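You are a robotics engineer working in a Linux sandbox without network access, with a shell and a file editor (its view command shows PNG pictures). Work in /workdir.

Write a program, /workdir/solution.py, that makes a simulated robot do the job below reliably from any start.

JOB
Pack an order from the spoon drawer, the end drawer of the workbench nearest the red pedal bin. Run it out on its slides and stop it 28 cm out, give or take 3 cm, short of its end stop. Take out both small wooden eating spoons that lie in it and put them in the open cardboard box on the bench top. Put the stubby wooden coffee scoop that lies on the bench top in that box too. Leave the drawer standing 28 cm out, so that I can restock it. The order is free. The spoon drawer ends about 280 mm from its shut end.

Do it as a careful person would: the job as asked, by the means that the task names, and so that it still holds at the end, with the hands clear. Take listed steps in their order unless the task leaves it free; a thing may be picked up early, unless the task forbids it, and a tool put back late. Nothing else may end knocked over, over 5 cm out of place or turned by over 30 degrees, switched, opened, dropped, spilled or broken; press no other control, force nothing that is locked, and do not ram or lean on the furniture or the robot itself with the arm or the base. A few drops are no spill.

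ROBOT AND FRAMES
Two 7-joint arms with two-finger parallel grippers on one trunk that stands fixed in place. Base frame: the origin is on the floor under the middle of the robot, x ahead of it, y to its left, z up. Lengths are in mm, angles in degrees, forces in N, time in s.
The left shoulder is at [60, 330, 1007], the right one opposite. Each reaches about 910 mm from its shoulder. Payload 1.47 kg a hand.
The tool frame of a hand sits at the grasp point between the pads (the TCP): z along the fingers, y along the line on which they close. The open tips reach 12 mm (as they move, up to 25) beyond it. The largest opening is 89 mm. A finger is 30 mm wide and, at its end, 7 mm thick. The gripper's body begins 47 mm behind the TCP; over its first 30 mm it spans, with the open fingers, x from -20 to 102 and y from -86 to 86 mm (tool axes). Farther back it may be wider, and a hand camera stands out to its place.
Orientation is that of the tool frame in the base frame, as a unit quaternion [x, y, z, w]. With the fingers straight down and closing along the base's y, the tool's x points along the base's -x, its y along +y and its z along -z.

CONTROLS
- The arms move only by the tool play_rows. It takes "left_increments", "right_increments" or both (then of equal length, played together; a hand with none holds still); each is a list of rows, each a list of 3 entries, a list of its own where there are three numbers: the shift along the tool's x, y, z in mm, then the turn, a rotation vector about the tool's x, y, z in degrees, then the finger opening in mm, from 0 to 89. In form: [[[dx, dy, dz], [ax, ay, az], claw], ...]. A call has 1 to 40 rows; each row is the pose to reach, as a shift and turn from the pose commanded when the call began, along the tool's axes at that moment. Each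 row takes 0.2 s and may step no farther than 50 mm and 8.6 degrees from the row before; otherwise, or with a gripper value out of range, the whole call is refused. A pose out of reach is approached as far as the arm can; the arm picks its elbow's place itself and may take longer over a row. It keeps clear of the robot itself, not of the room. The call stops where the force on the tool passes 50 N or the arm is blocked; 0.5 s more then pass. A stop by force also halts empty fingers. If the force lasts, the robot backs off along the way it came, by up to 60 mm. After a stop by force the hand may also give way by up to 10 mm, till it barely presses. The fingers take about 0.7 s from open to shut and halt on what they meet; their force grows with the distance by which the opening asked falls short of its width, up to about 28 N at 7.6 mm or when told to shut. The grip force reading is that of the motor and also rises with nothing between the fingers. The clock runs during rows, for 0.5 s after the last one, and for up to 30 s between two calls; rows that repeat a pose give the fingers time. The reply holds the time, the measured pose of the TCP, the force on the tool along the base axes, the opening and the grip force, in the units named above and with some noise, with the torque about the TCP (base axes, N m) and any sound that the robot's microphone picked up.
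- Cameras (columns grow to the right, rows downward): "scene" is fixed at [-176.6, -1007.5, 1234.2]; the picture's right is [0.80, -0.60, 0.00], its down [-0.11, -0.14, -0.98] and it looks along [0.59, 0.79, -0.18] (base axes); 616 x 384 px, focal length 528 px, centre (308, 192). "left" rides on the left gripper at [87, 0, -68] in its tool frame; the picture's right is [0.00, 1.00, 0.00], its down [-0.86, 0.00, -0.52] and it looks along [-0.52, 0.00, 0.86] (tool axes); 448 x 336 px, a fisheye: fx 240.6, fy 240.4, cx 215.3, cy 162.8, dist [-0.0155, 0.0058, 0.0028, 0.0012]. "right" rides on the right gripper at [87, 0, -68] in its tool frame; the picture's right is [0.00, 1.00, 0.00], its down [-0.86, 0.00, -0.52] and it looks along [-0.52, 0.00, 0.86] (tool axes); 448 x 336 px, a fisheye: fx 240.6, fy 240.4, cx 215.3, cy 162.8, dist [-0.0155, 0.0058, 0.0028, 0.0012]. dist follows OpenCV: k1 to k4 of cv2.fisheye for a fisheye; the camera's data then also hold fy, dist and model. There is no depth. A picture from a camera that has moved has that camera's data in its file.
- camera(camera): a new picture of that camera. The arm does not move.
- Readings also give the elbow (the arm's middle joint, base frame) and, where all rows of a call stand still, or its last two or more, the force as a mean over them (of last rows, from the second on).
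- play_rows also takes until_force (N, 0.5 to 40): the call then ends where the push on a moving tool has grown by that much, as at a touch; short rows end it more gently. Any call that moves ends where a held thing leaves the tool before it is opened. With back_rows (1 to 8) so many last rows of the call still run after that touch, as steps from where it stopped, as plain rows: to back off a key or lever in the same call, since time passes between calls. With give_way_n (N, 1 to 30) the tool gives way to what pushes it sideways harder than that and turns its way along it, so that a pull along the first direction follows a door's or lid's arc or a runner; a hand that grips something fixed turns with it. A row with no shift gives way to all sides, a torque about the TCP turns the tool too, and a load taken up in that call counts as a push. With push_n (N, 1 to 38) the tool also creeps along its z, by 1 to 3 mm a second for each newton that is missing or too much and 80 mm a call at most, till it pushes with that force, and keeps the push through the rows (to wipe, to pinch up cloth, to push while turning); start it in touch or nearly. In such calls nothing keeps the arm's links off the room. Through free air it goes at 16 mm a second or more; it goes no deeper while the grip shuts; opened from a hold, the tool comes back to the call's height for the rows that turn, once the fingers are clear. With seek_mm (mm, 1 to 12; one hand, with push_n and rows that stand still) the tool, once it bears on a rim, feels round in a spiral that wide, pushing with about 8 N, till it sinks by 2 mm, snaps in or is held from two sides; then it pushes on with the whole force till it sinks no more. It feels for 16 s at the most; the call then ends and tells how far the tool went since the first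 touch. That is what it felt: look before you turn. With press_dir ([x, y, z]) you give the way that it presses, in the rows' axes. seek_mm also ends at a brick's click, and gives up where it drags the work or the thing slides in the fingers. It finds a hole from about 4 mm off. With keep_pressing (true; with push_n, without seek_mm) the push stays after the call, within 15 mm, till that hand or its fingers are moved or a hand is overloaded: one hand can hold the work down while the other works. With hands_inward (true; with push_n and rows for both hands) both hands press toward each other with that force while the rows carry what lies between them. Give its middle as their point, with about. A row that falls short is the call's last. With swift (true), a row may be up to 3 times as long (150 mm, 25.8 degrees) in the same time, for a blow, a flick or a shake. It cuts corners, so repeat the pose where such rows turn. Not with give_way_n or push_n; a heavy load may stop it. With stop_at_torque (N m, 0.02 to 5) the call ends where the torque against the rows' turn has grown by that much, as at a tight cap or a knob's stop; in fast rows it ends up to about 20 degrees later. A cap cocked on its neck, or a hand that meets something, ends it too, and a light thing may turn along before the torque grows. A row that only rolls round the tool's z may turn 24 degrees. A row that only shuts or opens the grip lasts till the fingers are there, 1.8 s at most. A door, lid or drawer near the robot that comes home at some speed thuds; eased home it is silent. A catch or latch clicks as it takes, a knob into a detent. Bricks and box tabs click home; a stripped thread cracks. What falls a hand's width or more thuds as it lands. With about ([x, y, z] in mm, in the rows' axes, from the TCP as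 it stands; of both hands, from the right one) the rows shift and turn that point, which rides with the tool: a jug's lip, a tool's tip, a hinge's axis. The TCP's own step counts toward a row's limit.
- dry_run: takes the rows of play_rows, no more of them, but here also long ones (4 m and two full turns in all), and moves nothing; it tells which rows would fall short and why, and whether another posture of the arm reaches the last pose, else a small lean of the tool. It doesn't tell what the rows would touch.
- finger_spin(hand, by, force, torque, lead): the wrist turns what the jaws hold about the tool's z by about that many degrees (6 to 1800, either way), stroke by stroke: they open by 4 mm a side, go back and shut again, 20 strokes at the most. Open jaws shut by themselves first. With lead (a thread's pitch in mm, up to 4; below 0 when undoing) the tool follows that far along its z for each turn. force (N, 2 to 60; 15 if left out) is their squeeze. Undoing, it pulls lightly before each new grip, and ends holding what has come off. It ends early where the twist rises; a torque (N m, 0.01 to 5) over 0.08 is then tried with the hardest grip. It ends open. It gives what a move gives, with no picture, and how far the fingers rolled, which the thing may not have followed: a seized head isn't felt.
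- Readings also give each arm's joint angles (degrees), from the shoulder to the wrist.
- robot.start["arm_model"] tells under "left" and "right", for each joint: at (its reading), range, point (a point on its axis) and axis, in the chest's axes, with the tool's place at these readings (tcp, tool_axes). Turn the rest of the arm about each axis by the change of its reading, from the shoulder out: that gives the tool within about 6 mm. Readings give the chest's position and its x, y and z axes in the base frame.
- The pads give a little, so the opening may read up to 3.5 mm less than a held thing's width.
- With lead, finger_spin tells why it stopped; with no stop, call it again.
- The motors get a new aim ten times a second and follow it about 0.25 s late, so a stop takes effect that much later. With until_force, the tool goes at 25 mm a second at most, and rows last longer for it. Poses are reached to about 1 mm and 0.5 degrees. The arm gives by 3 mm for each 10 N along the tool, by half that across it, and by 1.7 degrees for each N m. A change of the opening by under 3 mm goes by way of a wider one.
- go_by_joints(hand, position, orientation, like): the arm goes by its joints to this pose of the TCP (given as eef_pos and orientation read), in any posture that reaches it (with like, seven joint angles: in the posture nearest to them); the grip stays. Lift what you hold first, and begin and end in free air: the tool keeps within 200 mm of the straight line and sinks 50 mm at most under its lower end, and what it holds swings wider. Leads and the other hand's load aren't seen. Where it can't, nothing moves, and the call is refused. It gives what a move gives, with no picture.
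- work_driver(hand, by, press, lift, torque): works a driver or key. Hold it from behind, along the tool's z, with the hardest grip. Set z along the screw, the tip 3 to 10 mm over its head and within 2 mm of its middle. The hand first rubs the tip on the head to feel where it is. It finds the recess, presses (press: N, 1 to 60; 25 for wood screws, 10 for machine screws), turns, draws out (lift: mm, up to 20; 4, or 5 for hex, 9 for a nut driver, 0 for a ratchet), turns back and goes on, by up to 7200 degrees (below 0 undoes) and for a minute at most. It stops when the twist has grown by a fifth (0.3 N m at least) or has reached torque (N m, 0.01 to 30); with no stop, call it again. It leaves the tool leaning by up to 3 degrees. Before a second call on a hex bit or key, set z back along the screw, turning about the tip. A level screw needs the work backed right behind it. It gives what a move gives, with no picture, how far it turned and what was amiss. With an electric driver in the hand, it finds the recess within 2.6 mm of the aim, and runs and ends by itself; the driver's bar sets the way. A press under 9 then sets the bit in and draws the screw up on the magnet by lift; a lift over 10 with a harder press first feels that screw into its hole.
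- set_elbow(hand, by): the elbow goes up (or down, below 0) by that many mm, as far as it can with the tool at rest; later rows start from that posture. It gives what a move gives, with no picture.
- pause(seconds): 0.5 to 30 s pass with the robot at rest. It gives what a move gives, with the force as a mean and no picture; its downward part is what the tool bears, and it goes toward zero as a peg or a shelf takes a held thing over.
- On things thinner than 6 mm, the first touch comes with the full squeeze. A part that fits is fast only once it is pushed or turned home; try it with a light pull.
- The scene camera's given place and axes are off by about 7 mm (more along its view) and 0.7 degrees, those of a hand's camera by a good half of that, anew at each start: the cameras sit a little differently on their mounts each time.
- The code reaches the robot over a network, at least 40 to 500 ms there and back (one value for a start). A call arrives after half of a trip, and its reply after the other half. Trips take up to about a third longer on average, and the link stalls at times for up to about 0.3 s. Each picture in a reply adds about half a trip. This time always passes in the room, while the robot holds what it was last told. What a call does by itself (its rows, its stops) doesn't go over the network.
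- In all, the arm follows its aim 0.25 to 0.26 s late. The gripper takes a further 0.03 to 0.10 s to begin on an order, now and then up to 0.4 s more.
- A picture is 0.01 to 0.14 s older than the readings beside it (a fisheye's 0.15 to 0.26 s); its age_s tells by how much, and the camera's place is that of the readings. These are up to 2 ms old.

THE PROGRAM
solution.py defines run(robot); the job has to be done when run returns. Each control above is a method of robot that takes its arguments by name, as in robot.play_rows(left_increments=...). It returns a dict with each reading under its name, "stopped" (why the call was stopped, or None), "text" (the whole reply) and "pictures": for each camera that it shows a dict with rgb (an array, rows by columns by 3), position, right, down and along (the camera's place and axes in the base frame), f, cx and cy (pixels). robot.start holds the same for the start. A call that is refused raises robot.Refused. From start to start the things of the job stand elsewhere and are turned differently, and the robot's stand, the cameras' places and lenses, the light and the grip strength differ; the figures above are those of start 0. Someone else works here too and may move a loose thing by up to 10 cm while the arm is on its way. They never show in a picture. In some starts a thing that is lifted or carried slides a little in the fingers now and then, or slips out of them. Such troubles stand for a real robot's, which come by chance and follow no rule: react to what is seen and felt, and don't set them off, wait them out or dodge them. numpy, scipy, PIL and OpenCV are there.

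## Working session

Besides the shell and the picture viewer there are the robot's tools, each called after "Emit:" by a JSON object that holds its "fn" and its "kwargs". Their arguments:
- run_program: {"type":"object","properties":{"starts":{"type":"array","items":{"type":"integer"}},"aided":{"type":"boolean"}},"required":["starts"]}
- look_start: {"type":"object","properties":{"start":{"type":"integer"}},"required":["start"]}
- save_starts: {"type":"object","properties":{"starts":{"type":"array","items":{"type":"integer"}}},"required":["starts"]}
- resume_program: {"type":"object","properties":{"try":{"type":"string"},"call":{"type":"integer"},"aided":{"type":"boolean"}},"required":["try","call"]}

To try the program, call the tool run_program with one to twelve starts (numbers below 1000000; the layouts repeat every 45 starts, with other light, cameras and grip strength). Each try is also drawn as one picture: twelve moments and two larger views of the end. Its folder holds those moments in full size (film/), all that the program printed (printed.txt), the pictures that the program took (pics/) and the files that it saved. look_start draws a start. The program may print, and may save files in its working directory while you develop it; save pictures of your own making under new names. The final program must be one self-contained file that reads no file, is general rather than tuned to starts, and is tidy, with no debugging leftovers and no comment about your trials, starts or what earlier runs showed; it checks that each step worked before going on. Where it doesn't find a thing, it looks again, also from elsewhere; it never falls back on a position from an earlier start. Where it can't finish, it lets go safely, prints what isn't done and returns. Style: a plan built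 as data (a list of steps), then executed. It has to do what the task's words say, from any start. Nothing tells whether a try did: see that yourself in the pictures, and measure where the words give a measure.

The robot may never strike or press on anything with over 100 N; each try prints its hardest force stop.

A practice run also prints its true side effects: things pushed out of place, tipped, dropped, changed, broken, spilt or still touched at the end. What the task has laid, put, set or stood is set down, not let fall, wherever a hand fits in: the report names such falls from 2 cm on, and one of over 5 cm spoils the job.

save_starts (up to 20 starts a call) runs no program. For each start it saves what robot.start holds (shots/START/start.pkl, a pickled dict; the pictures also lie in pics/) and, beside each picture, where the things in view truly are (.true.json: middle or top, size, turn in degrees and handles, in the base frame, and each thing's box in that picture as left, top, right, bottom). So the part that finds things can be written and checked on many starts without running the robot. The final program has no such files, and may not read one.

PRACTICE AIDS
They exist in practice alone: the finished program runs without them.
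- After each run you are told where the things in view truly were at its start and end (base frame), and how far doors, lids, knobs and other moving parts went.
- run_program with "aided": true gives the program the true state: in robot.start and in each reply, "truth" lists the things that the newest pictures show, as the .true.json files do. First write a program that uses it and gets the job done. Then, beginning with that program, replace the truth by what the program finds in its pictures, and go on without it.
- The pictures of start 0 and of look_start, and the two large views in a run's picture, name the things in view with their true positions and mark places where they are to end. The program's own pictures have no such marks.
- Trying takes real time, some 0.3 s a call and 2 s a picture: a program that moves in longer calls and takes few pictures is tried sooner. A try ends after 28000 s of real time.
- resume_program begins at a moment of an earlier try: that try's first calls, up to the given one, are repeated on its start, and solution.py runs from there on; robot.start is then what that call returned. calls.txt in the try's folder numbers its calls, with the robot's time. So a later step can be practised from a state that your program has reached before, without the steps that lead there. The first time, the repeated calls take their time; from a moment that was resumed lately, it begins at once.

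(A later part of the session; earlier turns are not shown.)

```bash
cd /workdir; cat dev/p/a_geometry.py dev/p/d_hand.py
```

```text
"""Pack an order: two spoons from the spoon drawer and the coffee scoop go into the box.

Things are found by matching their outlines in the hand cameras' pictures. Grasps and
the ways in and out are chosen by testing a wire model of the hand against the bench,
the drawer and the box. Poses are 4 x 4 matrices in the base frame; mm, degrees, N.
"""
from copy import copy
from dataclasses import dataclass, replace
from functools import cache
from itertools import accumulate, islice
from types import SimpleNamespace

import cv2
import numpy as np
from scipy.optimize import least_squares, minimize
from scipy.spatial.transform import Rotation

# ---------------------------------------------------------------------------- poses

X, Y, Z = np.eye(3)


def shift(x=0.0, y=0.0, z=0.0):
    offsets = np.stack(np.broadcast_arrays(x, y, z), -1)
    poses = np.tile(np.eye(4), offsets.shape[:-1] + (1, 1))
    poses[..., :3, 3] = offsets
    return poses


def spin(axis, degrees):
    vectors = np.asarray(degrees, float)[..., None] * axis
    poses = shift(np.zeros(vectors.shape[:-1]))
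    turns = Rotation.from_rotvec(vectors.reshape(-1, 3), degrees=True).as_matrix()
    poses[..., :3, :3] = turns.reshape(vectors.shape[:-1] + (3, 3))
    return poses


def frame_of(origin, axes):
    pose = shift(*origin)
    pose[:3, :3] = np.transpose(axes)
    return pose


def attitude(lean_x, lean_y, yaw):
    """Fingers down, camera toward `yaw`, then the tips tilted toward +x and +y."""
    lean = np.multiply.outer(lean_y, X) - np.multiply.outer(lean_x, Y)
    return spin(lean, 1.0) @ spin(Z, yaw) @ spin(X, 180)


def angles(pose):
    """The three numbers from which `attitude` makes this orientation."""
    tool = pose[:3, 2]
    lean = unit(tool[:2]) * np.degrees(np.arccos(np.clip(-tool[2], -1, 1)))
    level = attitude(*lean, 0)[:3, :3].T @ pose[:3, 0]
    return np.r_[lean, np.degrees(np.arctan2(-level[1], level[0]))]


def blend(start, end, shares, long_way=False):
    """Poses on the straight way between two poses, the fingers staying downward."""
    first = np.r_[start[:3, 3], angles(start)]
    change = np.r_[end[:3, 3], angles(end)] - first
    change[5] = (change[5] + 180) % 360 - 180
    change[5] -= 360 * np.sign(change[5]) * long_way
    values = (first + np.multiply.outer(shares, change)).T
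    return shift(*values[:3]) @ attitude(*values[3:])


def apply(poses, points):
    return points @ poses[..., :3, :3].swapaxes(-1, -2) + poses[..., None, :3, 3]


def lowest(poses, points):
    return (poses[..., 2, :3] @ points.T).min(-1) + poses[..., 2, 3]


def distance(a, b):
    return np.linalg.norm(a[..., :3, 3] - b[..., :3, 3], axis=-1)


def unit(vectors):
    return vectors / (np.linalg.norm(vectors, axis=-1, keepdims=True) + 1e-9)


def across(vectors, axis):
    return vectors - axis * (vectors * axis).sum(-1, keepdims=True)


def both_signs(*values):
    return sorted({*values, *(-v for v in values)})


def combinations(**choices):
    grids = np.meshgrid(*choices.values(), indexing="ij")
    return SimpleNamespace(**{name: grid.ravel() for name, grid in zip(choices, grids)})


def wire(corners, spacing=7.0):
    corners = np.asarray(corners, float)
    edges = [np.linspace(a, b, int(np.linalg.norm(b - a) / spacing) + 1, endpoint=False)
             for a, b in zip(corners, corners[1:])]
    return np.vstack(edges + [corners[-1:]])


# ------------------------------------------------------------------------ the robot

SHOULDERS = {"left": np.array([60.0, 330, 1007]), "right": np.array([60.0, -330, 1007])}
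ARM_LENGTH, WRIST_BACK, WRIST_ASIDE, WRIST_RADIUS = 649, 247, 76, 61
CAMERA = np.array([87.0, 0, -68])
OPEN = 89


def finger_parts(opening):
    """Corners of the blade and of the links of the +y finger, on their +x side."""
    pad = opening / 2
    swing = np.arcsin((pad - 9) / 55)
    tip = 55 * np.cos(swing) - 29.9
    knuckle = [7, 35 + 54 * np.sin(swing + 0.506), 54 * np.cos(swing + 0.506) - 89]
    blade = [[0, pad + 7, tip], [12, pad + 7, tip], [15, pad + 7, tip - 3], [15, pad + 7, tip - 43],
             [15, pad, tip - 43], [15, pad, tip - 3]]
    links = [[7, pad + 13, tip - 11], [8, pad + 14, tip - 38], [12, pad + 18, tip - 45],
             knuckle, [7, 45, -88]]
    return np.array(blade), np.array(links)


def hand_cloud(opening):
    """Points along the edges of the hand, its camera and its wrist, in the tool frame."""
    blade, links = finger_parts(opening)
    finger = np.vstack([wire(blade[:4]), wire(links)])
    body = [[[-22, 0, -47], [-22, 30, -47], [-37, 10, -150]], [[-14, 49, -50], [-20, 41, -150]],
            [[31, 0, -47], [31, 36, -47], [37, 10, -150]], [[22, 50, -50], [20, 41, -150]],
            [[4, 52, -52], [0, 48, -135], [0, 53, -156], [0, 53, -174]],
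            [[-33, 17, -82], [-58, 17, -82], [-58, 17, -118], [-38, 17, -118]],
            [[38, 8, -122], [72, 15, -76], [92, 15, -63], [106, 15, -85], [86, 15, -99], [38, 8, -130]]]
    body += [[[38 * np.cos(a), 38 * np.sin(a), z] for z in (-150, -270)] for a in np.radians(range(15, 180, 30))]
    half = np.vstack([finger, finger * [-1, 1, 1]] + [wire(line, 12) for line in body])
    return np.vstack([half, half * [1, -1, 1]])


@dataclass(frozen=True)
class Arm:
    """An arm and the way it holds its wrist.

    The wrist stands off the tool's axis toward the shoulder, so it swings down as the
    hand leans forward. Flipped, it stands on top, and the hand can lean farther.
    """
    side: str
    flipped: bool = False

    def posture(self, poses):
        shoulder, tool = SHOULDERS[self.side], poses[..., :3, 2]
        flange = poses[..., :3, 3] - WRIST_BACK * tool
        level = unit(across(shoulder - flange, Z)) * (-1 if self.flipped else 1)
        aside = level - (tool - Z) * (level * tool).sum(-1, keepdims=True) / (1 - tool[..., 2:])
        roll = np.arctan2(-(aside * poses[..., :3, 1]).sum(-1), -(aside * poses[..., :3, 0]).sum(-1))
        wrist = flange + WRIST_ASIDE * aside
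        return SimpleNamespace(wrist=wrist, roll=np.degrees(roll), spare=ARM_LENGTH - np.linalg.norm(wrist - shoulder, axis=-1))

    def allows(self, poses, bodies):
        """Whether the poses are in easy reach, with the wrist clear."""
        arm = self.posture(poses)
        room = clearance(shift(*np.moveaxis(arm.wrist, -1, 0)), [[0, 0, 0]], bodies)
        leaning = (poses[..., 0, 2] > 0.6) | (not self.flipped)
        return (arm.spare > 6) & (np.abs(arm.roll) < 142 + 10 * self.flipped) & (room > WRIST_RADIUS) & leaning


ARMS = [Arm(side) for side in SHOULDERS]
FLIPPED_ARMS = [Arm(side, True) for side in SHOULDERS]


class Linkage:
    """The joints of an arm, which follows a path by turning them as little as it can."""

    def __init__(self, model, chest):
        self.axes, self.points = unit(np.array(model["axis"])), np.array(model["point"])
        self.zero, self.ranges = np.array(model["at"]), np.array(model["range"])
        self.chest, self.tool = chest, frame_of(model["tcp"], model["tool_axes"])

    def shape(self, joints):
        """The tool's pose, a point on each joint's axis, and these axes."""
        turns = shift(*self.points.T) @ spin(self.axes, joints - self.zero) @ shift(*-self.points.T)
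        links = np.array(list(accumulate([self.chest, *turns], np.matmul)))
        points, ends = np.moveaxis(apply(links[:-1], np.stack([self.points, self.points + self.axes], 1)), 1, 0)
        return links[-1] @ self.tool, points, ends - points

    def follow(self, joints, poses):
        """The joint angles at each of a row of poses that lie close together."""
        for goal in poses:
            for _ in range(2):
                tool, points, axes = self.shape(joints)
                rates = np.c_[np.cross(axes, tool[:3, 3] - points), 300 * axes]
                miss = np.r_[(goal - tool)[:3, 3], 300 * Rotation.from_matrix(goal[:3, :3] @ tool[:3, :3].T).as_rotvec()]
                joints = joints + np.degrees(rates @ np.linalg.solve(rates.T @ rates + 100 * np.eye(6), miss))
            yield joints

    def reach(self, pose, like):
        """Joint angles for the pose, the first six near to `like`."""
        seed = max((np.r_[like, roll] for roll in range(-165, 166, 15)), key=lambda joints: self.shape(joints)[0][:3, 0] @ pose[:3, 0])
        return list(self.follow(seed, blend(self.shape(seed)[0], pose, np.linspace(0, 1, 20))))[-1]

    def passes(self, joints, poses, bodies):
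        """Whether wrist and forearm stay clear, and no joint meets its stop down in the drawer."""
        course = np.array(list(self.follow(joints, poses)))
        elbows, wrists = np.moveaxis([self.shape(joints)[1][3:5] for joints in course], 1, 0)
        forearms = np.linspace(wrists, elbows, 5)
        room = clearance(shift(*np.moveaxis(forearms, -1, 0)), [[0, 0, 0]], bodies).min()
        play = np.minimum(course - self.ranges[:, 0], self.ranges[:, 1] - course)[poses[:, 2, 3] < BENCH_TOP]
        if room < WRIST_RADIUS + 5 or (play < 5).any(): print("   forecast", round(room), np.round(course[poses[:, 2, 3].argmin()]))  # DEBUG
        return room > WRIST_RADIUS + 5 and (play > 5).all()


# ------------------------------------------------------------------------ the things

# The bench frame lies on the top's front edge, over the middle of the spoon drawer,
# x pointing into the bench. The drawer's frame is the same, moved out with the drawer.
# The box frame lies on the bench top under the middle of the opening, x lengthwise.
# A block is given by its lowest and its highest corner.
BENCH_TOP = 880.0
BENCH_CORNER = 312.0
BENCH_BLOCKS = [([0, -1500, -19], [900, BENCH_CORNER, 0]),
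                ([28, -1500, -62], [900, 270, -19]),
                ([28, 190, -880], [900, 270, -19]),
                ([28, -1500, -880], [900, -190, -19]),
                ([-12, -600, -160], [28, -300, -130])]
DRAWER_FLOOR = -182.0
DRAWER_BLOCKS = [([-10, -190, -200], [51, 190, -69]),
                 ([51, -183, -200], [62, 183, -110]),
                 ([51, 171, -200], [460, 190, -110]),
                 ([51, -190, -200], [460, -171, -110]),
                 ([440, -190, -200], [460, 190, -110])]
HANDLE = shift(-5, 0, -145)
BOX_FLOOR, BOX_RIM = 3.0, 90.0
BOX_PROFILE = np.array([[133.5, 63, BOX_RIM], [153.5, 83, 47], [134, 63.5, 0]])
BOX_BLOCKS = [([-156, 60, -20], [156, 86, BOX_RIM]), ([-156, -86, -20], [156, -60, BOX_RIM]),
              ([130, -86, -20], [156, 86, BOX_RIM]), ([-156, -86, -20], [-130, 86, BOX_RIM])]


class Utensil:
    """A handle and a bowl. Its frame lies on the support, x pointing to the bowl."""

    def __init__(self, name, handle, bowl, heights, stations, rolls, press, push_points):
        self.name, self.stations, self.rolls, self.press = name, stations, rolls, press
        self.push_points = push_points
        self.handle = np.array(handle, float)
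        centre, length, width = bowl
        arc = np.radians(np.linspace(148, 0, 30))
        side = np.vstack([self.handle, np.c_[centre + length * np.cos(arc), width * np.sin(arc)]])
        ring = np.vstack([side, side[-2::-1] * [1, -1]])
        run = np.r_[0, np.cumsum(np.linalg.norm(np.diff(ring, axis=0), axis=1))]
        marks = np.arange(0, run[-1], 3.0)
        x, y = (np.interp(marks, run, column) for column in ring.T)
        self.points = np.c_[x, y, np.interp(x, [x.min(), centre - length - 15, centre - length], heights)]
        self.normals = unit(np.cross(np.roll(self.points, -1, 0) - np.roll(self.points, 1, 0), Z))
        self.side = side
        self.bowl = centre
        self.ends = [(x.min() + 9, 9), (centre + length - width, width)]
        self.cloud = np.vstack([self.points[::3], [[centre, 0, 0], [x.min() + 5, 0, 0]]])
        self.blocks = [([x.min(), -self.handle[:, 1].max(), -20], [centre, self.handle[:, 1].max(), heights[1] + 4]),
                       ([centre - length, -width, -20], [centre + length, width, heights[2] + 3])]

    def half_width(self, station):
        return np.interp(station, *self.side.T)

    def top(self, station):
        return self.points[np.abs(self.points[:, 0] - station).argmin(), 2] + 4

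    def outline(self, eye):
        return self.points, self.normals


SPOON = Utensil("spoon", [(-86, 0), (-85.5, 5), (-81, 8), (-74, 8.5), (-40, 7.5), (13, 4.7), (22, 6)],
                bowl=(56.5, 29.5, 20.3), heights=(5, 5, 10), stations={-45: 0, -57: 0.3, -25: 0.5, -7: 1.5, 56.5: 3, -70: 7},
                rolls=(0, 6), press=6, push_points=(-66, -43, -18, 8, 56.5))
SCOOP = Utensil("scoop", [(-57, 0), (-56.9, 7), (-54, 9.5), (-46, 10), (-8, 6.5), (1, 8)],
                bowl=(31, 26, 24.5), heights=(7, 14, 17), stations={-38: 0, -46: 0.5, -31: 1, 31: 4},
                rolls=(0, 5, 10), press=3.5, push_points=(-42, -18, 31))


def clearance(poses, cloud, bodies):
    """Least gap between the cloud, carried by each pose, and the bodies (frame, blocks)."""
    gap = np.full(poses.shape[:-2], 100.0)
    cloud = np.asarray(cloud, np.float32).T
    for frame, blocks in bodies:
        local = (np.linalg.inv(frame) @ poses).astype(np.float32)
        points = local[..., :3, :3] @ cloud + local[..., :3, 3:]
        for low, high in np.float32(blocks)[..., None]:
            outside = np.abs(points - (low + high) / 2) - (high - low) / 2
            gap = np.minimum(gap, outside.max(-2).min(-1))
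    return gap
# --------------------------------------------------------------------------- moving


class Mishap(Exception):
    """One attempt went wrong; a fresh look and another attempt may mend it."""


class Impasse(Mishap):
    """Another attempt would end the same way."""


class Hand:
    def __init__(self, robot, side):
        self.robot, self.side = robot, side
        self.reading = robot.start
        self.linkage = Linkage(robot.start["arm_model"][side], frame_of(robot.start["chest position"], robot.start["chest axes"]))
        self.opening = OPEN
        self.load = np.zeros((0, 3))
        self.mount_error = None
        self.way_back = []
        self.outward = 1 if side == "left" else -1
        self.rest = shift(300, 480 * self.outward, 1250) @ attitude(0, 0, 0)

    @property
    def pose(self):
        axes = Rotation.from_quat(self.reading[self.side + "_orientation"]).as_matrix().T
        return frame_of(self.reading[self.side + "_eef_pos"], axes)

    @property
    def width(self):
        return self.reading[self.side + "_grip_width"]

    @property
    def joints(self):
        return np.array(self.reading[self.side + "_joint angles"])

    def look(self):
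        picture = self.robot.camera(camera=self.side)["pictures"][self.side]
        mount_error = np.zeros(6) if self.mount_error is None else self.mount_error
        return View(picture, self.pose, self.width, mount_error, self.load)

    def swing(self, pose, like):
        """Go to the pose by the joints, in the posture nearest to `like`; tell whether that could be done."""
        orientation = Rotation.from_matrix(pose[:3, :3]).as_quat()
        try:
            self.reading = self.robot.go_by_joints(hand=self.side, position=pose[:3, 3].tolist(),
                                                   orientation=orientation.tolist(), like=np.float64(like).tolist())
        except self.robot.Refused as refusal:  # DEBUG
            print("   swing refused", refusal)  # DEBUG
            return False  # DEBUG
        except self.robot.Refused:
            return False
        return distance(self.pose, pose) < 10

    def unwind(self):
        """Go to the resting pose, the wrist in the middle of its range."""
        if not self.swing(self.rest, [-32, 0, 0, 90, 0, 60, -32]):
            self.play(self.rest, 40)

    def path(self, start, goal, shares):
        """Poses from start to goal, turning the way round that spares the wrist's stop."""
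        paths = [blend(start, goal, np.linspace(0, 1, 25), long_way) for long_way in (False, True)]
        rolls = [np.abs(np.unwrap(Arm(self.side).posture(poses).roll, period=360)).max() for poses in paths]
        return blend(start, goal, shares, rolls[0] > max(rolls[1], 185))

    def extent(self, start, goal):
        """Length and turn of the way from start to goal."""
        turns = Rotation.from_matrix(self.path(start, goal, np.linspace(0, 1, 9))[:, :3, :3])
        return distance(start, goal), 8 * np.degrees((turns[:-1].inv() * turns[1:]).magnitude().max())

    def rows(self, poses):
        rows, before = [], np.zeros(3)
        for step in np.linalg.inv(self.pose) @ poses:
            turn = Rotation.from_matrix(step[:3, :3]).as_rotvec(degrees=True)
            before = min(turn, turn - 360 * unit(turn), key=lambda option: np.linalg.norm(option - before))
            rows.append([step[:3, 3].tolist(), before.tolist(), float(self.opening)])
        return {self.side + "_increments": rows}

    def trace(self, stops, step, turn):
        """Poses along the way through the stops, at most so many mm and degrees apart."""
        counts = [int(max(np.divide(self.extent(a, b), (step, turn)))) + 1 for a, b in zip(stops, stops[1:])]
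        return np.vstack([self.path(a, b, np.arange(1, n + 1) / n) for a, b, n in zip(stops, stops[1:], counts)])

    def can_follow(self, stops, bodies):
        stops = [self.pose, *stops]
        if not self.linkage.passes(self.joints, self.trace(stops, 25, 8), bodies):
            return False
        try:
            verdict = self.robot.dry_run(**self.rows(self.trace(stops, np.inf, 45)[:40]))["text"]
            if "fall short" in verdict: print("   dry", self.side, verdict[:230].replace("\n", " "))  # DEBUG
            return "fall short" not in verdict
        except self.robot.Refused:
            return False

    def play(self, goal, step, **options):
        """Go straight to the goal in rows of at most `step` mm; tell why it stopped, if it did."""
        length, turn = self.extent(self.pose, goal)
        eased = "until_force" not in options
        count = int((1.5 if eased else 1) * max(length / step, turn / 7.5)) + 1
        if count > 38 or turn > 165:
            halfway = self.path(self.pose, goal, np.array([0.5]))[0]
            return self.play(halfway, step, **options) or self.play(goal, step, **options)
        shares = np.minimum(np.arange(1, count + 3) / count, 1)
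        poses = self.path(self.pose, goal, shares ** 2 * (3 - 2 * shares) if eased else shares)
        self.reading = self.robot.play_rows(**self.rows(poses), **options)
        return self.reading["stopped"]

    def move(self, goal, step=40, **options):
        stopped = self.play(goal, step, **options)
        if not stopped and distance(self.pose, goal) > 4:
            stopped = self.play(goal, min(step, 10), **options)
        if stopped or distance(self.pose, goal) > 6:
            raise Mishap(f"the {self.side} hand did not arrive ({stopped or 'out of reach'})")

    def creep(self, goal):
        """Move among things: slowly, and no farther than to a light touch."""
        self.move(goal, 20, until_force=6)

    def lower(self, goal):
        """Come down to a pose near things: briskly at first, then creeping."""
        if self.pose[2, 3] > goal[2, 3] + 60:
            self.move(shift(z=35) @ goal, 25)
        self.creep(goal)

    def withdraw(self, careful=False):
        """Follow the way back into free air; if careful, a snag on the way is a mishap."""
        while self.way_back:
            stop = self.way_back[0]
            if careful and len(self.way_back) > 1:
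                self.creep(stop)
            elif careful:
                self.move(stop, 25)
            elif len(self.way_back) > 1:
                self.play(stop, 20, until_force=15)
            else:
                self.play(stop, 20)
            self.way_back = self.way_back[1:]

    def feel(self, depth, force=2.5, step=2):
        """Sink by at most this depth; tell whether something stopped the hand."""
        return bool(self.play(shift(z=-depth) @ self.pose, step, until_force=force))

    def grip(self, opening):
        self.opening = opening
        self.reading = self.robot.play_rows(**self.rows(np.stack([self.pose] * 4)))

    def release(self, opening):
        self.grip(opening)
        self.load = np.zeros((0, 3))

    def holds(self):
        return len(self.load) > 0 and self.width > 4


def viewpoint(target, range_mm, lean_x, lean_y, yaw):
    """The tool's pose from which the target shows above the fingertips."""
    sight = np.array([-np.sin(np.radians(20)), 0, np.cos(np.radians(20))])
    return shift(*target) @ attitude(lean_x, lean_y, yaw) @ shift(*(-range_mm * sight - CAMERA))
```

```bash
cd /workdir; cat dev/p/e_job.py
```

```text
# -------------------------------------------------------------------------- the job

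SURVEYS = [([740, 60, BENCH_TOP], 500, 38, -5, 0), ([720, 260, BENCH_TOP], 450, 32, 0, 0),
           ([700, -120, BENCH_TOP], 480, 40, -25, -25)]
DRAWER_VIEWS = [((-120, 0), 340, 32), ((-10, 60), 300, 46), ((-10, -60), 300, 46), ((-130, 0), 300, 15)]
BENCH_AREA, BOX_AREA = (15, 330, -560, BENCH_CORNER - 20), (60, 400, -520, 220)
ORDER = {SPOON: 2, SCOOP: 1}
POSTURES = [[0, 0, 30, 110, 0, 60], [-75, -30, 95, 105, 0, 45],
            [-90, -45, 90, 85, -135, -40], [-50, -20, 60, 105, -110, -30], [20, 0, 0, 100, 135, -40]]


def utensil_pattern(kind, mix):
    return Pattern(kind.outline, mix, least_score=0.78 if mix is ON_PALE else 0.68)


def distinct(matches, apart=30):
    """The poses of the matches, without those that repeat a better one."""
    poses = []
    for _, pose in sorted(matches, key=lambda match: -match[0]):
        if all(offset(pose, other) > apart for other in poses):
            poses.append(pose)
    return poses


def offset(a, b):
    """How far apart two poses of a thing are, its turn counted at 60 mm from the middle."""
    return distance(a, b) + 60 * np.linalg.norm(a[:3, 0] - b[:3, 0])


class Job:
    def __init__(self, robot):
        self.site = Site()
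        self.hands = {side: Hand(robot, side) for side in SHOULDERS}
        self.left = self.hands["left"]
        self.worker = None
        self.carried = None
        self.unseen = None
        self.slipped = False
        self.box_shift = np.eye(4)
        self.last_in_drawer = {SPOON: True, SCOOP: False}

    # Getting about

    def call_up(self, hand):
        """One hand works at a time; the other waits at rest."""
        if self.worker not in (None, hand):
            self.rest(self.worker)
        self.worker = hand

    def rest(self, hand):
        hand.withdraw()
        if hand.pose[2, 3] < CARRY_HEIGHT + 40:
            hand.play(shift(-30, 0, CARRY_HEIGHT + 60 - hand.pose[2, 3]) @ hand.pose, 40)
        hand.unwind()

    def route(self, hand, goal):
        """The lowest clear way to the goal."""
        start, cloud = hand.pose, np.vstack([hand_cloud(hand.opening), hand.load])
        back = unit((SHOULDERS[hand.side] - goal[:3, 3]) * [1, 1, 0])
        for height in (0, CARRY_HEIGHT, CARRY_HEIGHT + 60):
            rise, fall = height - start[2, 3], height - goal[2, 3]
            stops = [start, *[shift(z=rise) @ start] * int(rise > 5),
                     *[shift(*back * min(fall, 60) + Z * fall) @ goal] * int(fall > 5), goal]
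            poses = np.vstack([hand.path(a, b, np.linspace(0, 1, 20)) for a, b in zip(stops, stops[1:])])
            gaps = clearance(poses, cloud, self.site.furniture())
            if gaps.min() >= min(30, gaps[0] - 2, gaps[-1] - 2):
                break
        return stops[1:]

    def travel(self, hand, goal):
        self.call_up(hand)
        if not len(hand.load) and not hand.can_follow(self.route(hand, goal), self.site.furniture()):
            self.rest(hand)
        for stop in self.route(hand, goal)[:-1]:
            if hand.play(stop, 40):
                raise Mishap(hand.reading["stopped"])
        hand.move(goal)

    def convey(self, hand, move):
        """Turn the load over the place it came from; keep it over the drawer and the bench after that."""
        entry, bench = move.berth.entry, self.site.bench
        if move.bay is BOX_BAY:
            origin = hand.pose if on_bench(move.item) else self.site.frame(TRAY_BAY)
            turned = shift(*origin[:2, 3], max(CARRY_HEIGHT, entry[2, 3] + 15)) @ attitude(*angles(entry))
            (x, y, _), (to_x, to_y, _) = apply(np.linalg.inv(bench), np.array([turned[:3, 3], entry[:3, 3]]))
            stops = [turned]
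            if x < 0 and np.interp(30, [x, to_x], [y, to_y]) < -140:
                stops.append(shift(*(bench @ [30, -120, 0, 1])[:2], turned[2, 3]) @ attitude(*angles(entry)))
            for stop in stops:
                if move.arm.allows(stop, []):
                    self.travel(hand, stop)
        self.travel(hand, entry)

    def look_from(self, hand, pose):
        hand.opening = OPEN
        self.travel(hand, pose)
        return hand.look()

    # Looking

    def find_bench(self):
        """Find the corner of the bench by the red bin, and learn how the left camera sits."""
        for hand in self.hands.values():
            hand.unwind()
        for survey in SURVEYS:
            view = self.look_from(self.left, viewpoint(*survey))
            corners = locate(view, BENCH_PATTERN, shift(z=BENCH_TOP), (480, 770, -220, 170), count=4, least_seen=0.7)
            corners = [pose for _, pose in corners if shows_red_bin(view, pose)]
            if corners:
                break
        else:
            raise Mishap("the end of the bench by the red bin was not found")
        views = self.calibrate(self.left, corners[0] @ shift(130, 130), [view])
        fits = [np.r_[pose[:2, 3], angles(pose @ spin(X, 180))[2]] for view in views
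                for _, pose in locate(view, BENCH_PATTERN, corners[0], (-25, 25, -25, 25), count=1, least_seen=0.5)]
        if len(fits) < 2:
            raise Mishap("the views of the bench do not agree")
        x, y, yaw = np.median(fits, 0)
        self.site.bench = shift(x, y, BENCH_TOP) @ spin(Z, yaw)

    def calibrate(self, hand, spot, views):
        for lean, yaw in ((25, -75), (40, 0), (25, 75)):
            views.append(self.look_from(hand, viewpoint(spot[:3, 3], 330, lean, 0, yaw)))
        hand.mount_error = calibrate(views, apply(spot, raster((-120, 200, -230, 170), 0, 1.5)))
        return views

    def calibrate_right(self):
        hand, box = self.hands["right"], np.linalg.inv(self.site.bench) @ self.site.box
        spot = self.site.bench @ shift(130, box[1, 3] - 280)
        self.calibrate(hand, spot, [self.look_from(hand, viewpoint(spot[:3, 3] + 50 * X, 480, 35, 0, 0))])

    def spot_box(self, view, frame, area, least_seen):
        """Update the place of the box from this view; tell whether it was seen."""
        for _, box in locate(view, BOX_PATTERN, frame, area, least_seen=least_seen):
            known = box if self.site.box is None else self.site.box
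            self.site.box = box if box[:3, 0] @ known[:3, 0] > 0 else box @ spin(Z, 180)
            return True
        return False

    def find_box(self):
        if not any(self.spot_box(self.look_from(self.left, viewpoint(*survey)), self.site.bench, BOX_AREA, 0.9)
                   for survey in SURVEYS):
            raise Mishap("the box was not found")

    def drawer_view(self, spot, range_mm, lean):
        target = self.site.bench @ shift(*spot, DRAWER_FLOOR)
        return self.look_from(self.left, viewpoint(target[:3, 3], range_mm, lean, 0, 0))

    def spot_drawer(self, view):
        """Update how far the drawer is out from the top edge of its front; tell whether it was seen."""
        for _, front in locate(view, PANEL_PATTERN, self.site.bench, (-345, -120, -12, 12), least_seen=0.6):
            self.site.out = -(np.linalg.inv(self.site.bench) @ front)[0, 3]
            return True
        return False

    def search_drawer(self, kind, wanted):
        matches = []
        for place in DRAWER_VIEWS:
            view = self.drawer_view(*place)
            if place is DRAWER_VIEWS[0]:
                self.spot_drawer(view)
            matches += locate(view, utensil_pattern(kind, ON_DARK), self.site.bench @ shift(z=DRAWER_FLOOR),
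                              (60 - self.site.out, 160, -170, 170), count=5)
            if len(distinct(match for match in matches if match[0] > 0.84)) >= wanted:
                break
        items = distinct(matches)[:wanted]
        self.site.in_drawer = [entry for entry in self.site.in_drawer if entry[0] is not kind]
        self.site.in_drawer += [(kind, item) for item in items]
        return items

    def search_bench(self, kind, wanted):
        for survey in SURVEYS:
            view = self.look_from(self.left, viewpoint(*survey))
            self.spot_box(view, self.site.bench, BOX_AREA, 0.9)
            items = distinct(locate(view, utensil_pattern(kind, ON_PALE), self.site.bench, BENCH_AREA, count=8))
            items = [item for item in items if not self.site.hides(view, item)]
            if items:
                return items[:wanted]
        return []

    def search_box(self, kind, wanted, least_score=0.8):
        """The things of this kind that show in the box, by the better of two views."""
        hand, found = self.worker, []
        for lean in (28, 40):
            aside = np.clip((self.site.box[1, 3] - SHOULDERS[hand.side][1]) / 15, -25, 25)
            view = self.look_from(hand, viewpoint(self.site.box[:3, 3], 320, lean, aside, aside))
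            if not self.spot_box(view, self.site.box, (-130, 130, -130, 130), 0.7):
                self.find_box()
            matches = locate(view, Pattern(kind.outline, ON_DARK, least_score=least_score), self.site.box @ shift(z=BOX_FLOOR),
                             (-85, 85, -50, 50), count=5)
            print("   box", kind.name, [round(m[0], 2) for m in matches])  # DEBUG
            found = max(found, distinct(matches, apart=12), key=len)
            if len(found) >= wanted:
                break
        return found[:wanted]

    def confirm(self, hand, move):
        """Look at the thing from close by; return the shift that corrects the move."""
        mix = ON_PALE if on_bench(move.item) else ON_DARK
        view = hand.look()
        if view.share_seen(apply(move.item, move.kind.points)) < 0.5:
            return np.eye(4)
        matches = locate(view, utensil_pattern(move.kind, mix), move.item, (-20, 20, -20, 20), least_seen=0.5)
        print("   close", [(round(s, 2), round(offset(p, move.item), 1)) for s, p in matches])  # DEBUG
        for _, item in matches:
            if offset(item, move.item) < 16:
                return item @ np.linalg.inv(move.item)
        missed_before, self.unseen = self.unseen, move.item
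        if missed_before is None or offset(missed_before, move.item) > 8:
            raise Mishap(f"the {move.kind.name} is not where it was seen")
        return np.eye(4)

    # The drawer

    def find_handle(self):
        handle, hand = self.site.bench @ HANDLE, self.left
        self.travel(hand, handle @ shift(-200, 60, 300) @ attitude(40, 0, -45))
        for aside in (0, 40, -40):
            view = self.look_from(hand, handle @ shift(-70, aside, 110) @ attitude(40, 0, -90))
            for _, seen in locate(view, HANDLE_PATTERN, handle, (-25, 25, -25, 25), least_seen=0.7):
                self.site.bench = shift(*(seen - handle)[:3, 3]) @ self.site.bench
                return
        raise Mishap("the handle of the spoon drawer was not found")

    def slide_drawer(self, out):
        hand, site = self.left, self.site

        def at_handle(x, z, lean=45, yaw=-90):
            return site.bench @ shift(-site.out) @ HANDLE @ shift(x, 0, z) @ attitude(lean, 0, yaw)

        def exit_way():
            return [at_handle(-35, 35), at_handle(-15, 205, 30, -45) if site.out > 150 else at_handle(-70, 110, 40)]

        hand.opening = 30
        self.travel(hand, exit_way()[1])
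        hand.way_back = exit_way()
        hand.move(exit_way()[0], 25)
        hand.creep(at_handle(-7, 7))
        hand.grip(5)
        try:
            if not 7 < hand.width < 15:
                raise Mishap("the fingers missed the drawer's handle")
            start = hand.pose
            stopped = hand.play(shift(*(site.out - out) * site.bench[:3, 0]) @ start, 12)
            site.out -= (hand.pose - start)[:3, 3] @ site.bench[:3, 0]
            print("   slid", round(site.out, 1), stopped, hand.reading["left_ft_force"], np.round(angles(hand.pose)))  # DEBUG
            hand.way_back = exit_way()
            if stopped:
                raise Mishap(f"the drawer did not run freely ({stopped})")
        finally:
            hand.grip(30)
        hand.withdraw()
        site.in_drawer = []

    def measure_drawer(self):
        return any(self.spot_drawer(self.drawer_view(*DRAWER_VIEWS[index])) for index in (0, 3))

    def set_drawer(self, out):
        if self.site.out > 150:
            self.measure_drawer()
        if abs(self.site.out - out) > 10:
            self.slide_drawer(out)
            if not self.measure_drawer():
                raise Mishap("the front of the drawer is not to be seen")
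        print(f"The drawer stands {self.site.out:.0f} mm out.")
        if abs(self.site.out - out) > 10:
            raise Mishap("the drawer does not stand where it should")

    # The box

    def slide_box(self, goal):
        """Slide the box over the bench, holding it by its rim."""
        for grip in self.site.rim_grips(goal)[:8]:
            hand, above = self.hands[grip.arm.side], shift(z=50) @ grip.pose
            if self.get_ready(hand, [above, grip.pose, grip.end]):
                break
        else:
            raise Mishap("the rim of the box is out of reach")
        before, hand.opening = self.site.box, RIM_OPENING
        self.travel(hand, above)
        hand.way_back = [above]
        hand.creep(grip.pose)
        try:
            hand.grip(0)
            print("   rim", hand.width, hand.reading[hand.side + "_ft_force"], hand.reading[hand.side + "_grip_force"])  # DEBUG
            if hand.width > 1:
                hand.play(grip.end, 6, until_force=12)
                print("   slid", hand.reading["stopped"], distance(hand.pose, grip.end), hand.reading[hand.side + "_ft_force"])  # DEBUG
        finally:
            hand.grip(RIM_OPENING)
        hand.way_back = [shift(z=50) @ hand.pose]
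        hand.withdraw()
        self.find_box()
        self.box_shift = self.site.box @ np.linalg.inv(before) @ self.box_shift
        print("   box at", np.round((self.site.box - goal)[:2, 3], 1), round(offset(self.site.box, goal)))  # DEBUG
        if offset(self.site.box, goal) > 20:
            raise Mishap("the box did not follow the hand")

    def fetch_box(self, kind):
        """Draw the box nearer if the hands cannot get low enough into it where it stands."""
        if self.site.handy_place(kind, []) is not self.site.box:
            loose = [(other, item) for other in ORDER if other is SCOOP or not self.last_in_drawer[other]
                     for item in self.search_bench(other, 1)]
            place = self.site.handy_place(kind, loose)
            if place is not self.site.box:
                self.slide_box(place)

    def return_box(self):
        if offset(np.linalg.inv(self.box_shift) @ self.site.box, self.site.box) > 15:
            self.find_box()
            self.slide_box(np.linalg.inv(self.box_shift) @ self.site.box)

    # Handling the things

    def reach_down(self, hand, move, opening):
        """Bring the fingertips near to their place of work; return the correction made on the way."""
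        near, middle, top = move.way
        hand.opening = opening
        self.travel(hand, top)
        hand.way_back = [top]
        hand.lower(middle)
        correction = self.confirm(hand, move)
        hand.way_back = [middle, top]
        hand.creep(correction @ near)
        hand.way_back = [correction @ near, middle, top]
        return correction

    def nudge(self, hand, move):
        """Feel down behind the thing, farther behind if the fingers land on top, and push it along at that height."""
        correction = self.reach_down(hand, move, 0)
        above, end = shift(z=3) @ correction @ move.pose, correction @ move.end
        behind = shift(*2 * Z + 3 * unit((above - end)[:3, 3] * [1, 1, 0]))
        hand.play(above, 20, until_force=3)
        for tries_left in (2, 1, 0):
            hand.feel(CREST + 8, force=1.5)
            height = lowest(hand.pose, hand_cloud(0)) - move.item[2, 3]
            print("   touch", round(height, 1), move.height, hand.reading[hand.side + "_ft_force"])  # DEBUG
            if height < CREST or not tries_left or hand.play(behind @ hand.pose, 2, until_force=2.5):
                break
        if height < 3:
            hand.move(shift(z=1.5) @ hand.pose)
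        start = hand.pose
        hand.way_back.insert(0, above)
        stopped = hand.play(shift(z=start[2, 3] - end[2, 3]) @ end, 5, until_force=5)
        print("   nudged", stopped, round(distance(hand.pose, start)))  # DEBUG
        if not stopped:
            hand.way_back = [correction @ move.exit_way[0], *move.exit_way[1:]]
        hand.withdraw()

    def carry(self, hand, move):
        correction = self.reach_down(hand, move, move.grasp.opening)
        hand.creep(shift(z=3) @ correction @ move.pose)
        touched = hand.feel(10)
        print("   floor", touched, round(hand.pose[2, 3] - move.pose[2, 3], 1))  # DEBUG
        if hand.pose[2, 3] > move.pose[2, 3] + 1.5:
            raise Mishap(f"a finger landed on the {move.kind.name}")
        if touched:
            hand.move(shift(z=1.2) @ hand.pose)
        self.carried = SimpleNamespace(pose=hand.pose, way=list(hand.way_back), opening=move.grasp.opening)
        hand.grip(0)
        print("   width", hand.width, round(move.grasp.width, 1))  # DEBUG
        if not -5 < hand.width - move.grasp.width < 5:
            hand.grip(move.grasp.opening)
            raise Mishap(f"the fingers missed the {move.kind.name}")
        hand.load = apply(move.grasp.held, move.kind.cloud)
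        self.site.in_drawer = [entry for entry in self.site.in_drawer if entry[1] is not move.item]
        hand.withdraw(careful=True)
        self.convey(hand, move)
        berth = self.aim_at_box(hand, move) if move.bay is BOX_BAY else move.berth
        self.lay_down(hand, move, berth)
        self.last_in_drawer[move.kind] = move.bay is TRAY_BAY
        if move.bay is TRAY_BAY:
            self.site.regrasps += 1
        else:
            self.check_packed(move.kind, berth.lying)

    def aim_at_box(self, hand, move):
        """Check from above the berth that the box is still there; if it has been moved, follow it."""
        berth, view, before = move.berth, hand.look(), self.site.box
        matches = locate(view, replace(BOX_PATTERN, yaws=range(-6, 7, 3), least_score=0.0), before, (-15, 15, -15, 15),
                         count=1, least_seen=0.2)
        print("   entry", [(round(s, 2), np.round((np.linalg.inv(before) @ p)[:2, 3], 1), round(offset(p, before))) for s, p in matches], round(view.share_seen(apply(before, box_outline(apply(np.linalg.inv(before), view.position[None])[0])[0])), 2))  # DEBUG
        if any(score > BOX_PATTERN.least_score and offset(box, before) < 20 for score, box in matches):
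            return berth
        for survey in ((before[:3, 3], 420, 40, -10 * hand.outward, 0), (before[:3, 3], 420, 40, 0, 60 * hand.outward)):
            self.travel(hand, viewpoint(*survey))
            if self.spot_box(hand.look(), self.site.bench, BOX_AREA, 0.7):
                break
        else:
            raise Mishap("the box is not to be seen")
        print("   box moved", round(offset(self.site.box, before), 1))  # DEBUG
        berth = self.site.berth(move.kind, move.item, move.grasp, BOX_BAY)
        if not np.isfinite(berth.cost):
            raise Mishap("the box has been moved out of this grasp's reach")
        self.travel(hand, berth.entry)
        return berth

    def lay_down(self, hand, move, berth):
        hand.way_back = [berth.entry]
        if move.bay is TRAY_BAY:
            hand.move(shift(z=-170) @ berth.entry, 25)
        touched = hand.feel(hand.pose[2, 3] - berth.pose[2, 3] + 1, force=move.kind.press, step=5)
        short = hand.pose[2, 3] - berth.pose[2, 3]
        print("   laid", touched, round(short, 1), round(berth.fall), hand.width)  # DEBUG
        if short > 14 + 9 * len(self.site.packed) or berth.fall + short > 44:
            raise Mishap(f"the {move.kind.name} did not come down ({hand.reading['stopped']})")
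        hand.release(move.grasp.width + RELEASE)
        hand.withdraw()

    def check_packed(self, kind, lying):
        self.site.packed.append((kind, np.linalg.inv(self.site.box) @ lying))
        found = self.search_box(kind, self.site.count(kind))
        if len(found) == self.site.count(kind):
            self.site.recount(kind, found)
        elif self.search_bench(kind, 1):
            self.site.packed.pop()
            raise Mishap(f"the {kind.name} lies beside the box")
        self.site.regrasps, self.site.failed = 0, []

    def get_ready(self, hand, stops):
        """Bring the arm into a posture from which it can follow the stops; tell whether there is one."""
        bodies, above = self.site.furniture(), shift(-40, 0, 70) @ stops[0]

        def ready():
            return hand.can_follow(self.route(hand, stops[0]) + stops[1:], bodies)

        self.call_up(hand)
        if ready():
            return True
        self.rest(hand)
        if ready():
            return True
        for like in POSTURES:
            joints = hand.linkage.reach(above, like)
            if hand.linkage.passes(joints, hand.trace([above, *stops], 25, 8), bodies):
                self.rest(hand)
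                print("   swing", np.round(joints))  # DEBUG
                if hand.swing(above, joints) and ready():
                    return True
        return False

    def next_move(self, kind, items):
        """The best move that the arm can follow."""
        for move in self.site.moves(kind, items):
            hand = self.hands[move.arm.side]
            if hand.mount_error is None:
                self.calibrate_right()
            onward = [*move.way, move.berth.entry, move.berth.pose] if move.action == "carry" else [move.end, *move.exit_way]
            if self.get_ready(hand, [*move.way[::-1], move.pose, *onward]):
                return move
            print("   cannot follow", move.arm, move.action, np.round(angles(move.pose)))  # DEBUG
        return None

    def pack(self, kind):
        """Handle things of this kind until the box holds as many as the order names."""
        for _ in range(12):
            if self.site.count(kind) >= ORDER[kind]:
                return
            if self.slipped:
                self.slipped, found = False, self.search_box(kind, self.site.count(kind) + 1)
                if len(found) > self.site.count(kind):
                    print(f"The {kind.name} that slipped has fallen into the box.")
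                    self.site.recount(kind, found)
                    continue
            self.fetch_box(kind)
            searches = (self.search_drawer, self.search_bench)[::1 if self.last_in_drawer[kind] else -1]
            wanted = ORDER[kind] - self.site.count(kind)
            items = searches[0](kind, wanted) or searches[1](kind, wanted)
            if not items:
                self.site.recount(kind, self.search_box(kind, ORDER[kind], least_score=0.68))
                if self.site.count(kind) < ORDER[kind]:
                    raise Impasse(f"a {kind.name} is nowhere to be seen")
                return
            self.last_in_drawer[kind] = not on_bench(items[0])
            move = self.next_move(kind, items)
            print("  ", kind.name, [np.round((np.linalg.inv(self.site.bench) @ i)[:3, 3]) for i in items], move and (move.arm.side + "^" * move.arm.flipped, move.action, round(move.cost), np.round(angles(move.pose)), move.action == "carry" and (move.grasp.station, move.bay is BOX_BAY, round(move.berth.fall), np.round(angles(move.berth.pose)))))  # DEBUG
            if self.site.lies_deep(items, move):
                self.slide_drawer(DRAWER_FARTHEST)
            elif move is None:
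                raise Impasse(f"the hands cannot get at the {kind.name}")
            else:
                self.site.failed.append(move.pose)
                getattr(self, move.action)(self.hands[move.arm.side], move)
        raise Impasse(f"the {kind.name} cannot be brought to where a hand can take it")

    def recover(self):
        """After a mishap: back into free air, and put what is still held back where it lay."""
        hand = self.worker
        if hand is None:
            return
        self.slipped = len(hand.load) > 0 and not hand.holds()
        hand.withdraw()
        if hand.holds():
            near, middle, top = self.carried.way
            try:
                self.travel(hand, top)
                hand.way_back = self.carried.way
                hand.lower(middle)
                hand.creep(near)
                hand.play(self.carried.pose, 4, until_force=4)
            except Mishap:
                hand.feel(400, force=4, step=5)
        if len(hand.load):
            hand.release(self.carried.opening)
        self.rest(hand)

    def clear_hands(self):
        if self.worker is not None:
            self.rest(self.worker)


@dataclass
class Step:
    name: str
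    action: object
    arguments: tuple = ()
    attempts: int = 3
    vital: bool = False


PLAN = [
    Step("find the end of the bench by the red bin", Job.find_bench, vital=True),
    Step("find the box", Job.find_box, vital=True),
    Step("find the spoon drawer's handle", Job.find_handle, vital=True),
    Step("run the drawer out", Job.set_drawer, (DRAWER_OUT,), vital=True),
    Step("pack both spoons", Job.pack, (SPOON,), attempts=16),
    Step("pack the coffee scoop", Job.pack, (SCOOP,), attempts=10),
    Step("leave the box where it stood", Job.return_box),
    Step("leave the drawer 28 cm out", Job.set_drawer, (DRAWER_OUT,)),
    Step("take the hands away", Job.clear_hands),
]


def carry_out(job, step):
    """Try a step till it has worked; tell whether it has."""
    for attempt in range(step.attempts):
        try:
            step.action(job, *step.arguments)
            return True
        except Mishap as mishap:
            print(f"{step.name}, attempt {attempt + 1}: {mishap}")
            job.recover()
            if isinstance(mishap, Impasse):
                break
    return False


def run(robot):
    job, left_to_do = Job(robot), list(PLAN)
    for step in PLAN:
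        if carry_out(job, step):
            left_to_do.remove(step)
        elif step.vital:
            break
    print("Not done: " + "; ".join(step.name for step in left_to_do) if left_to_do else "The order is packed.")
```

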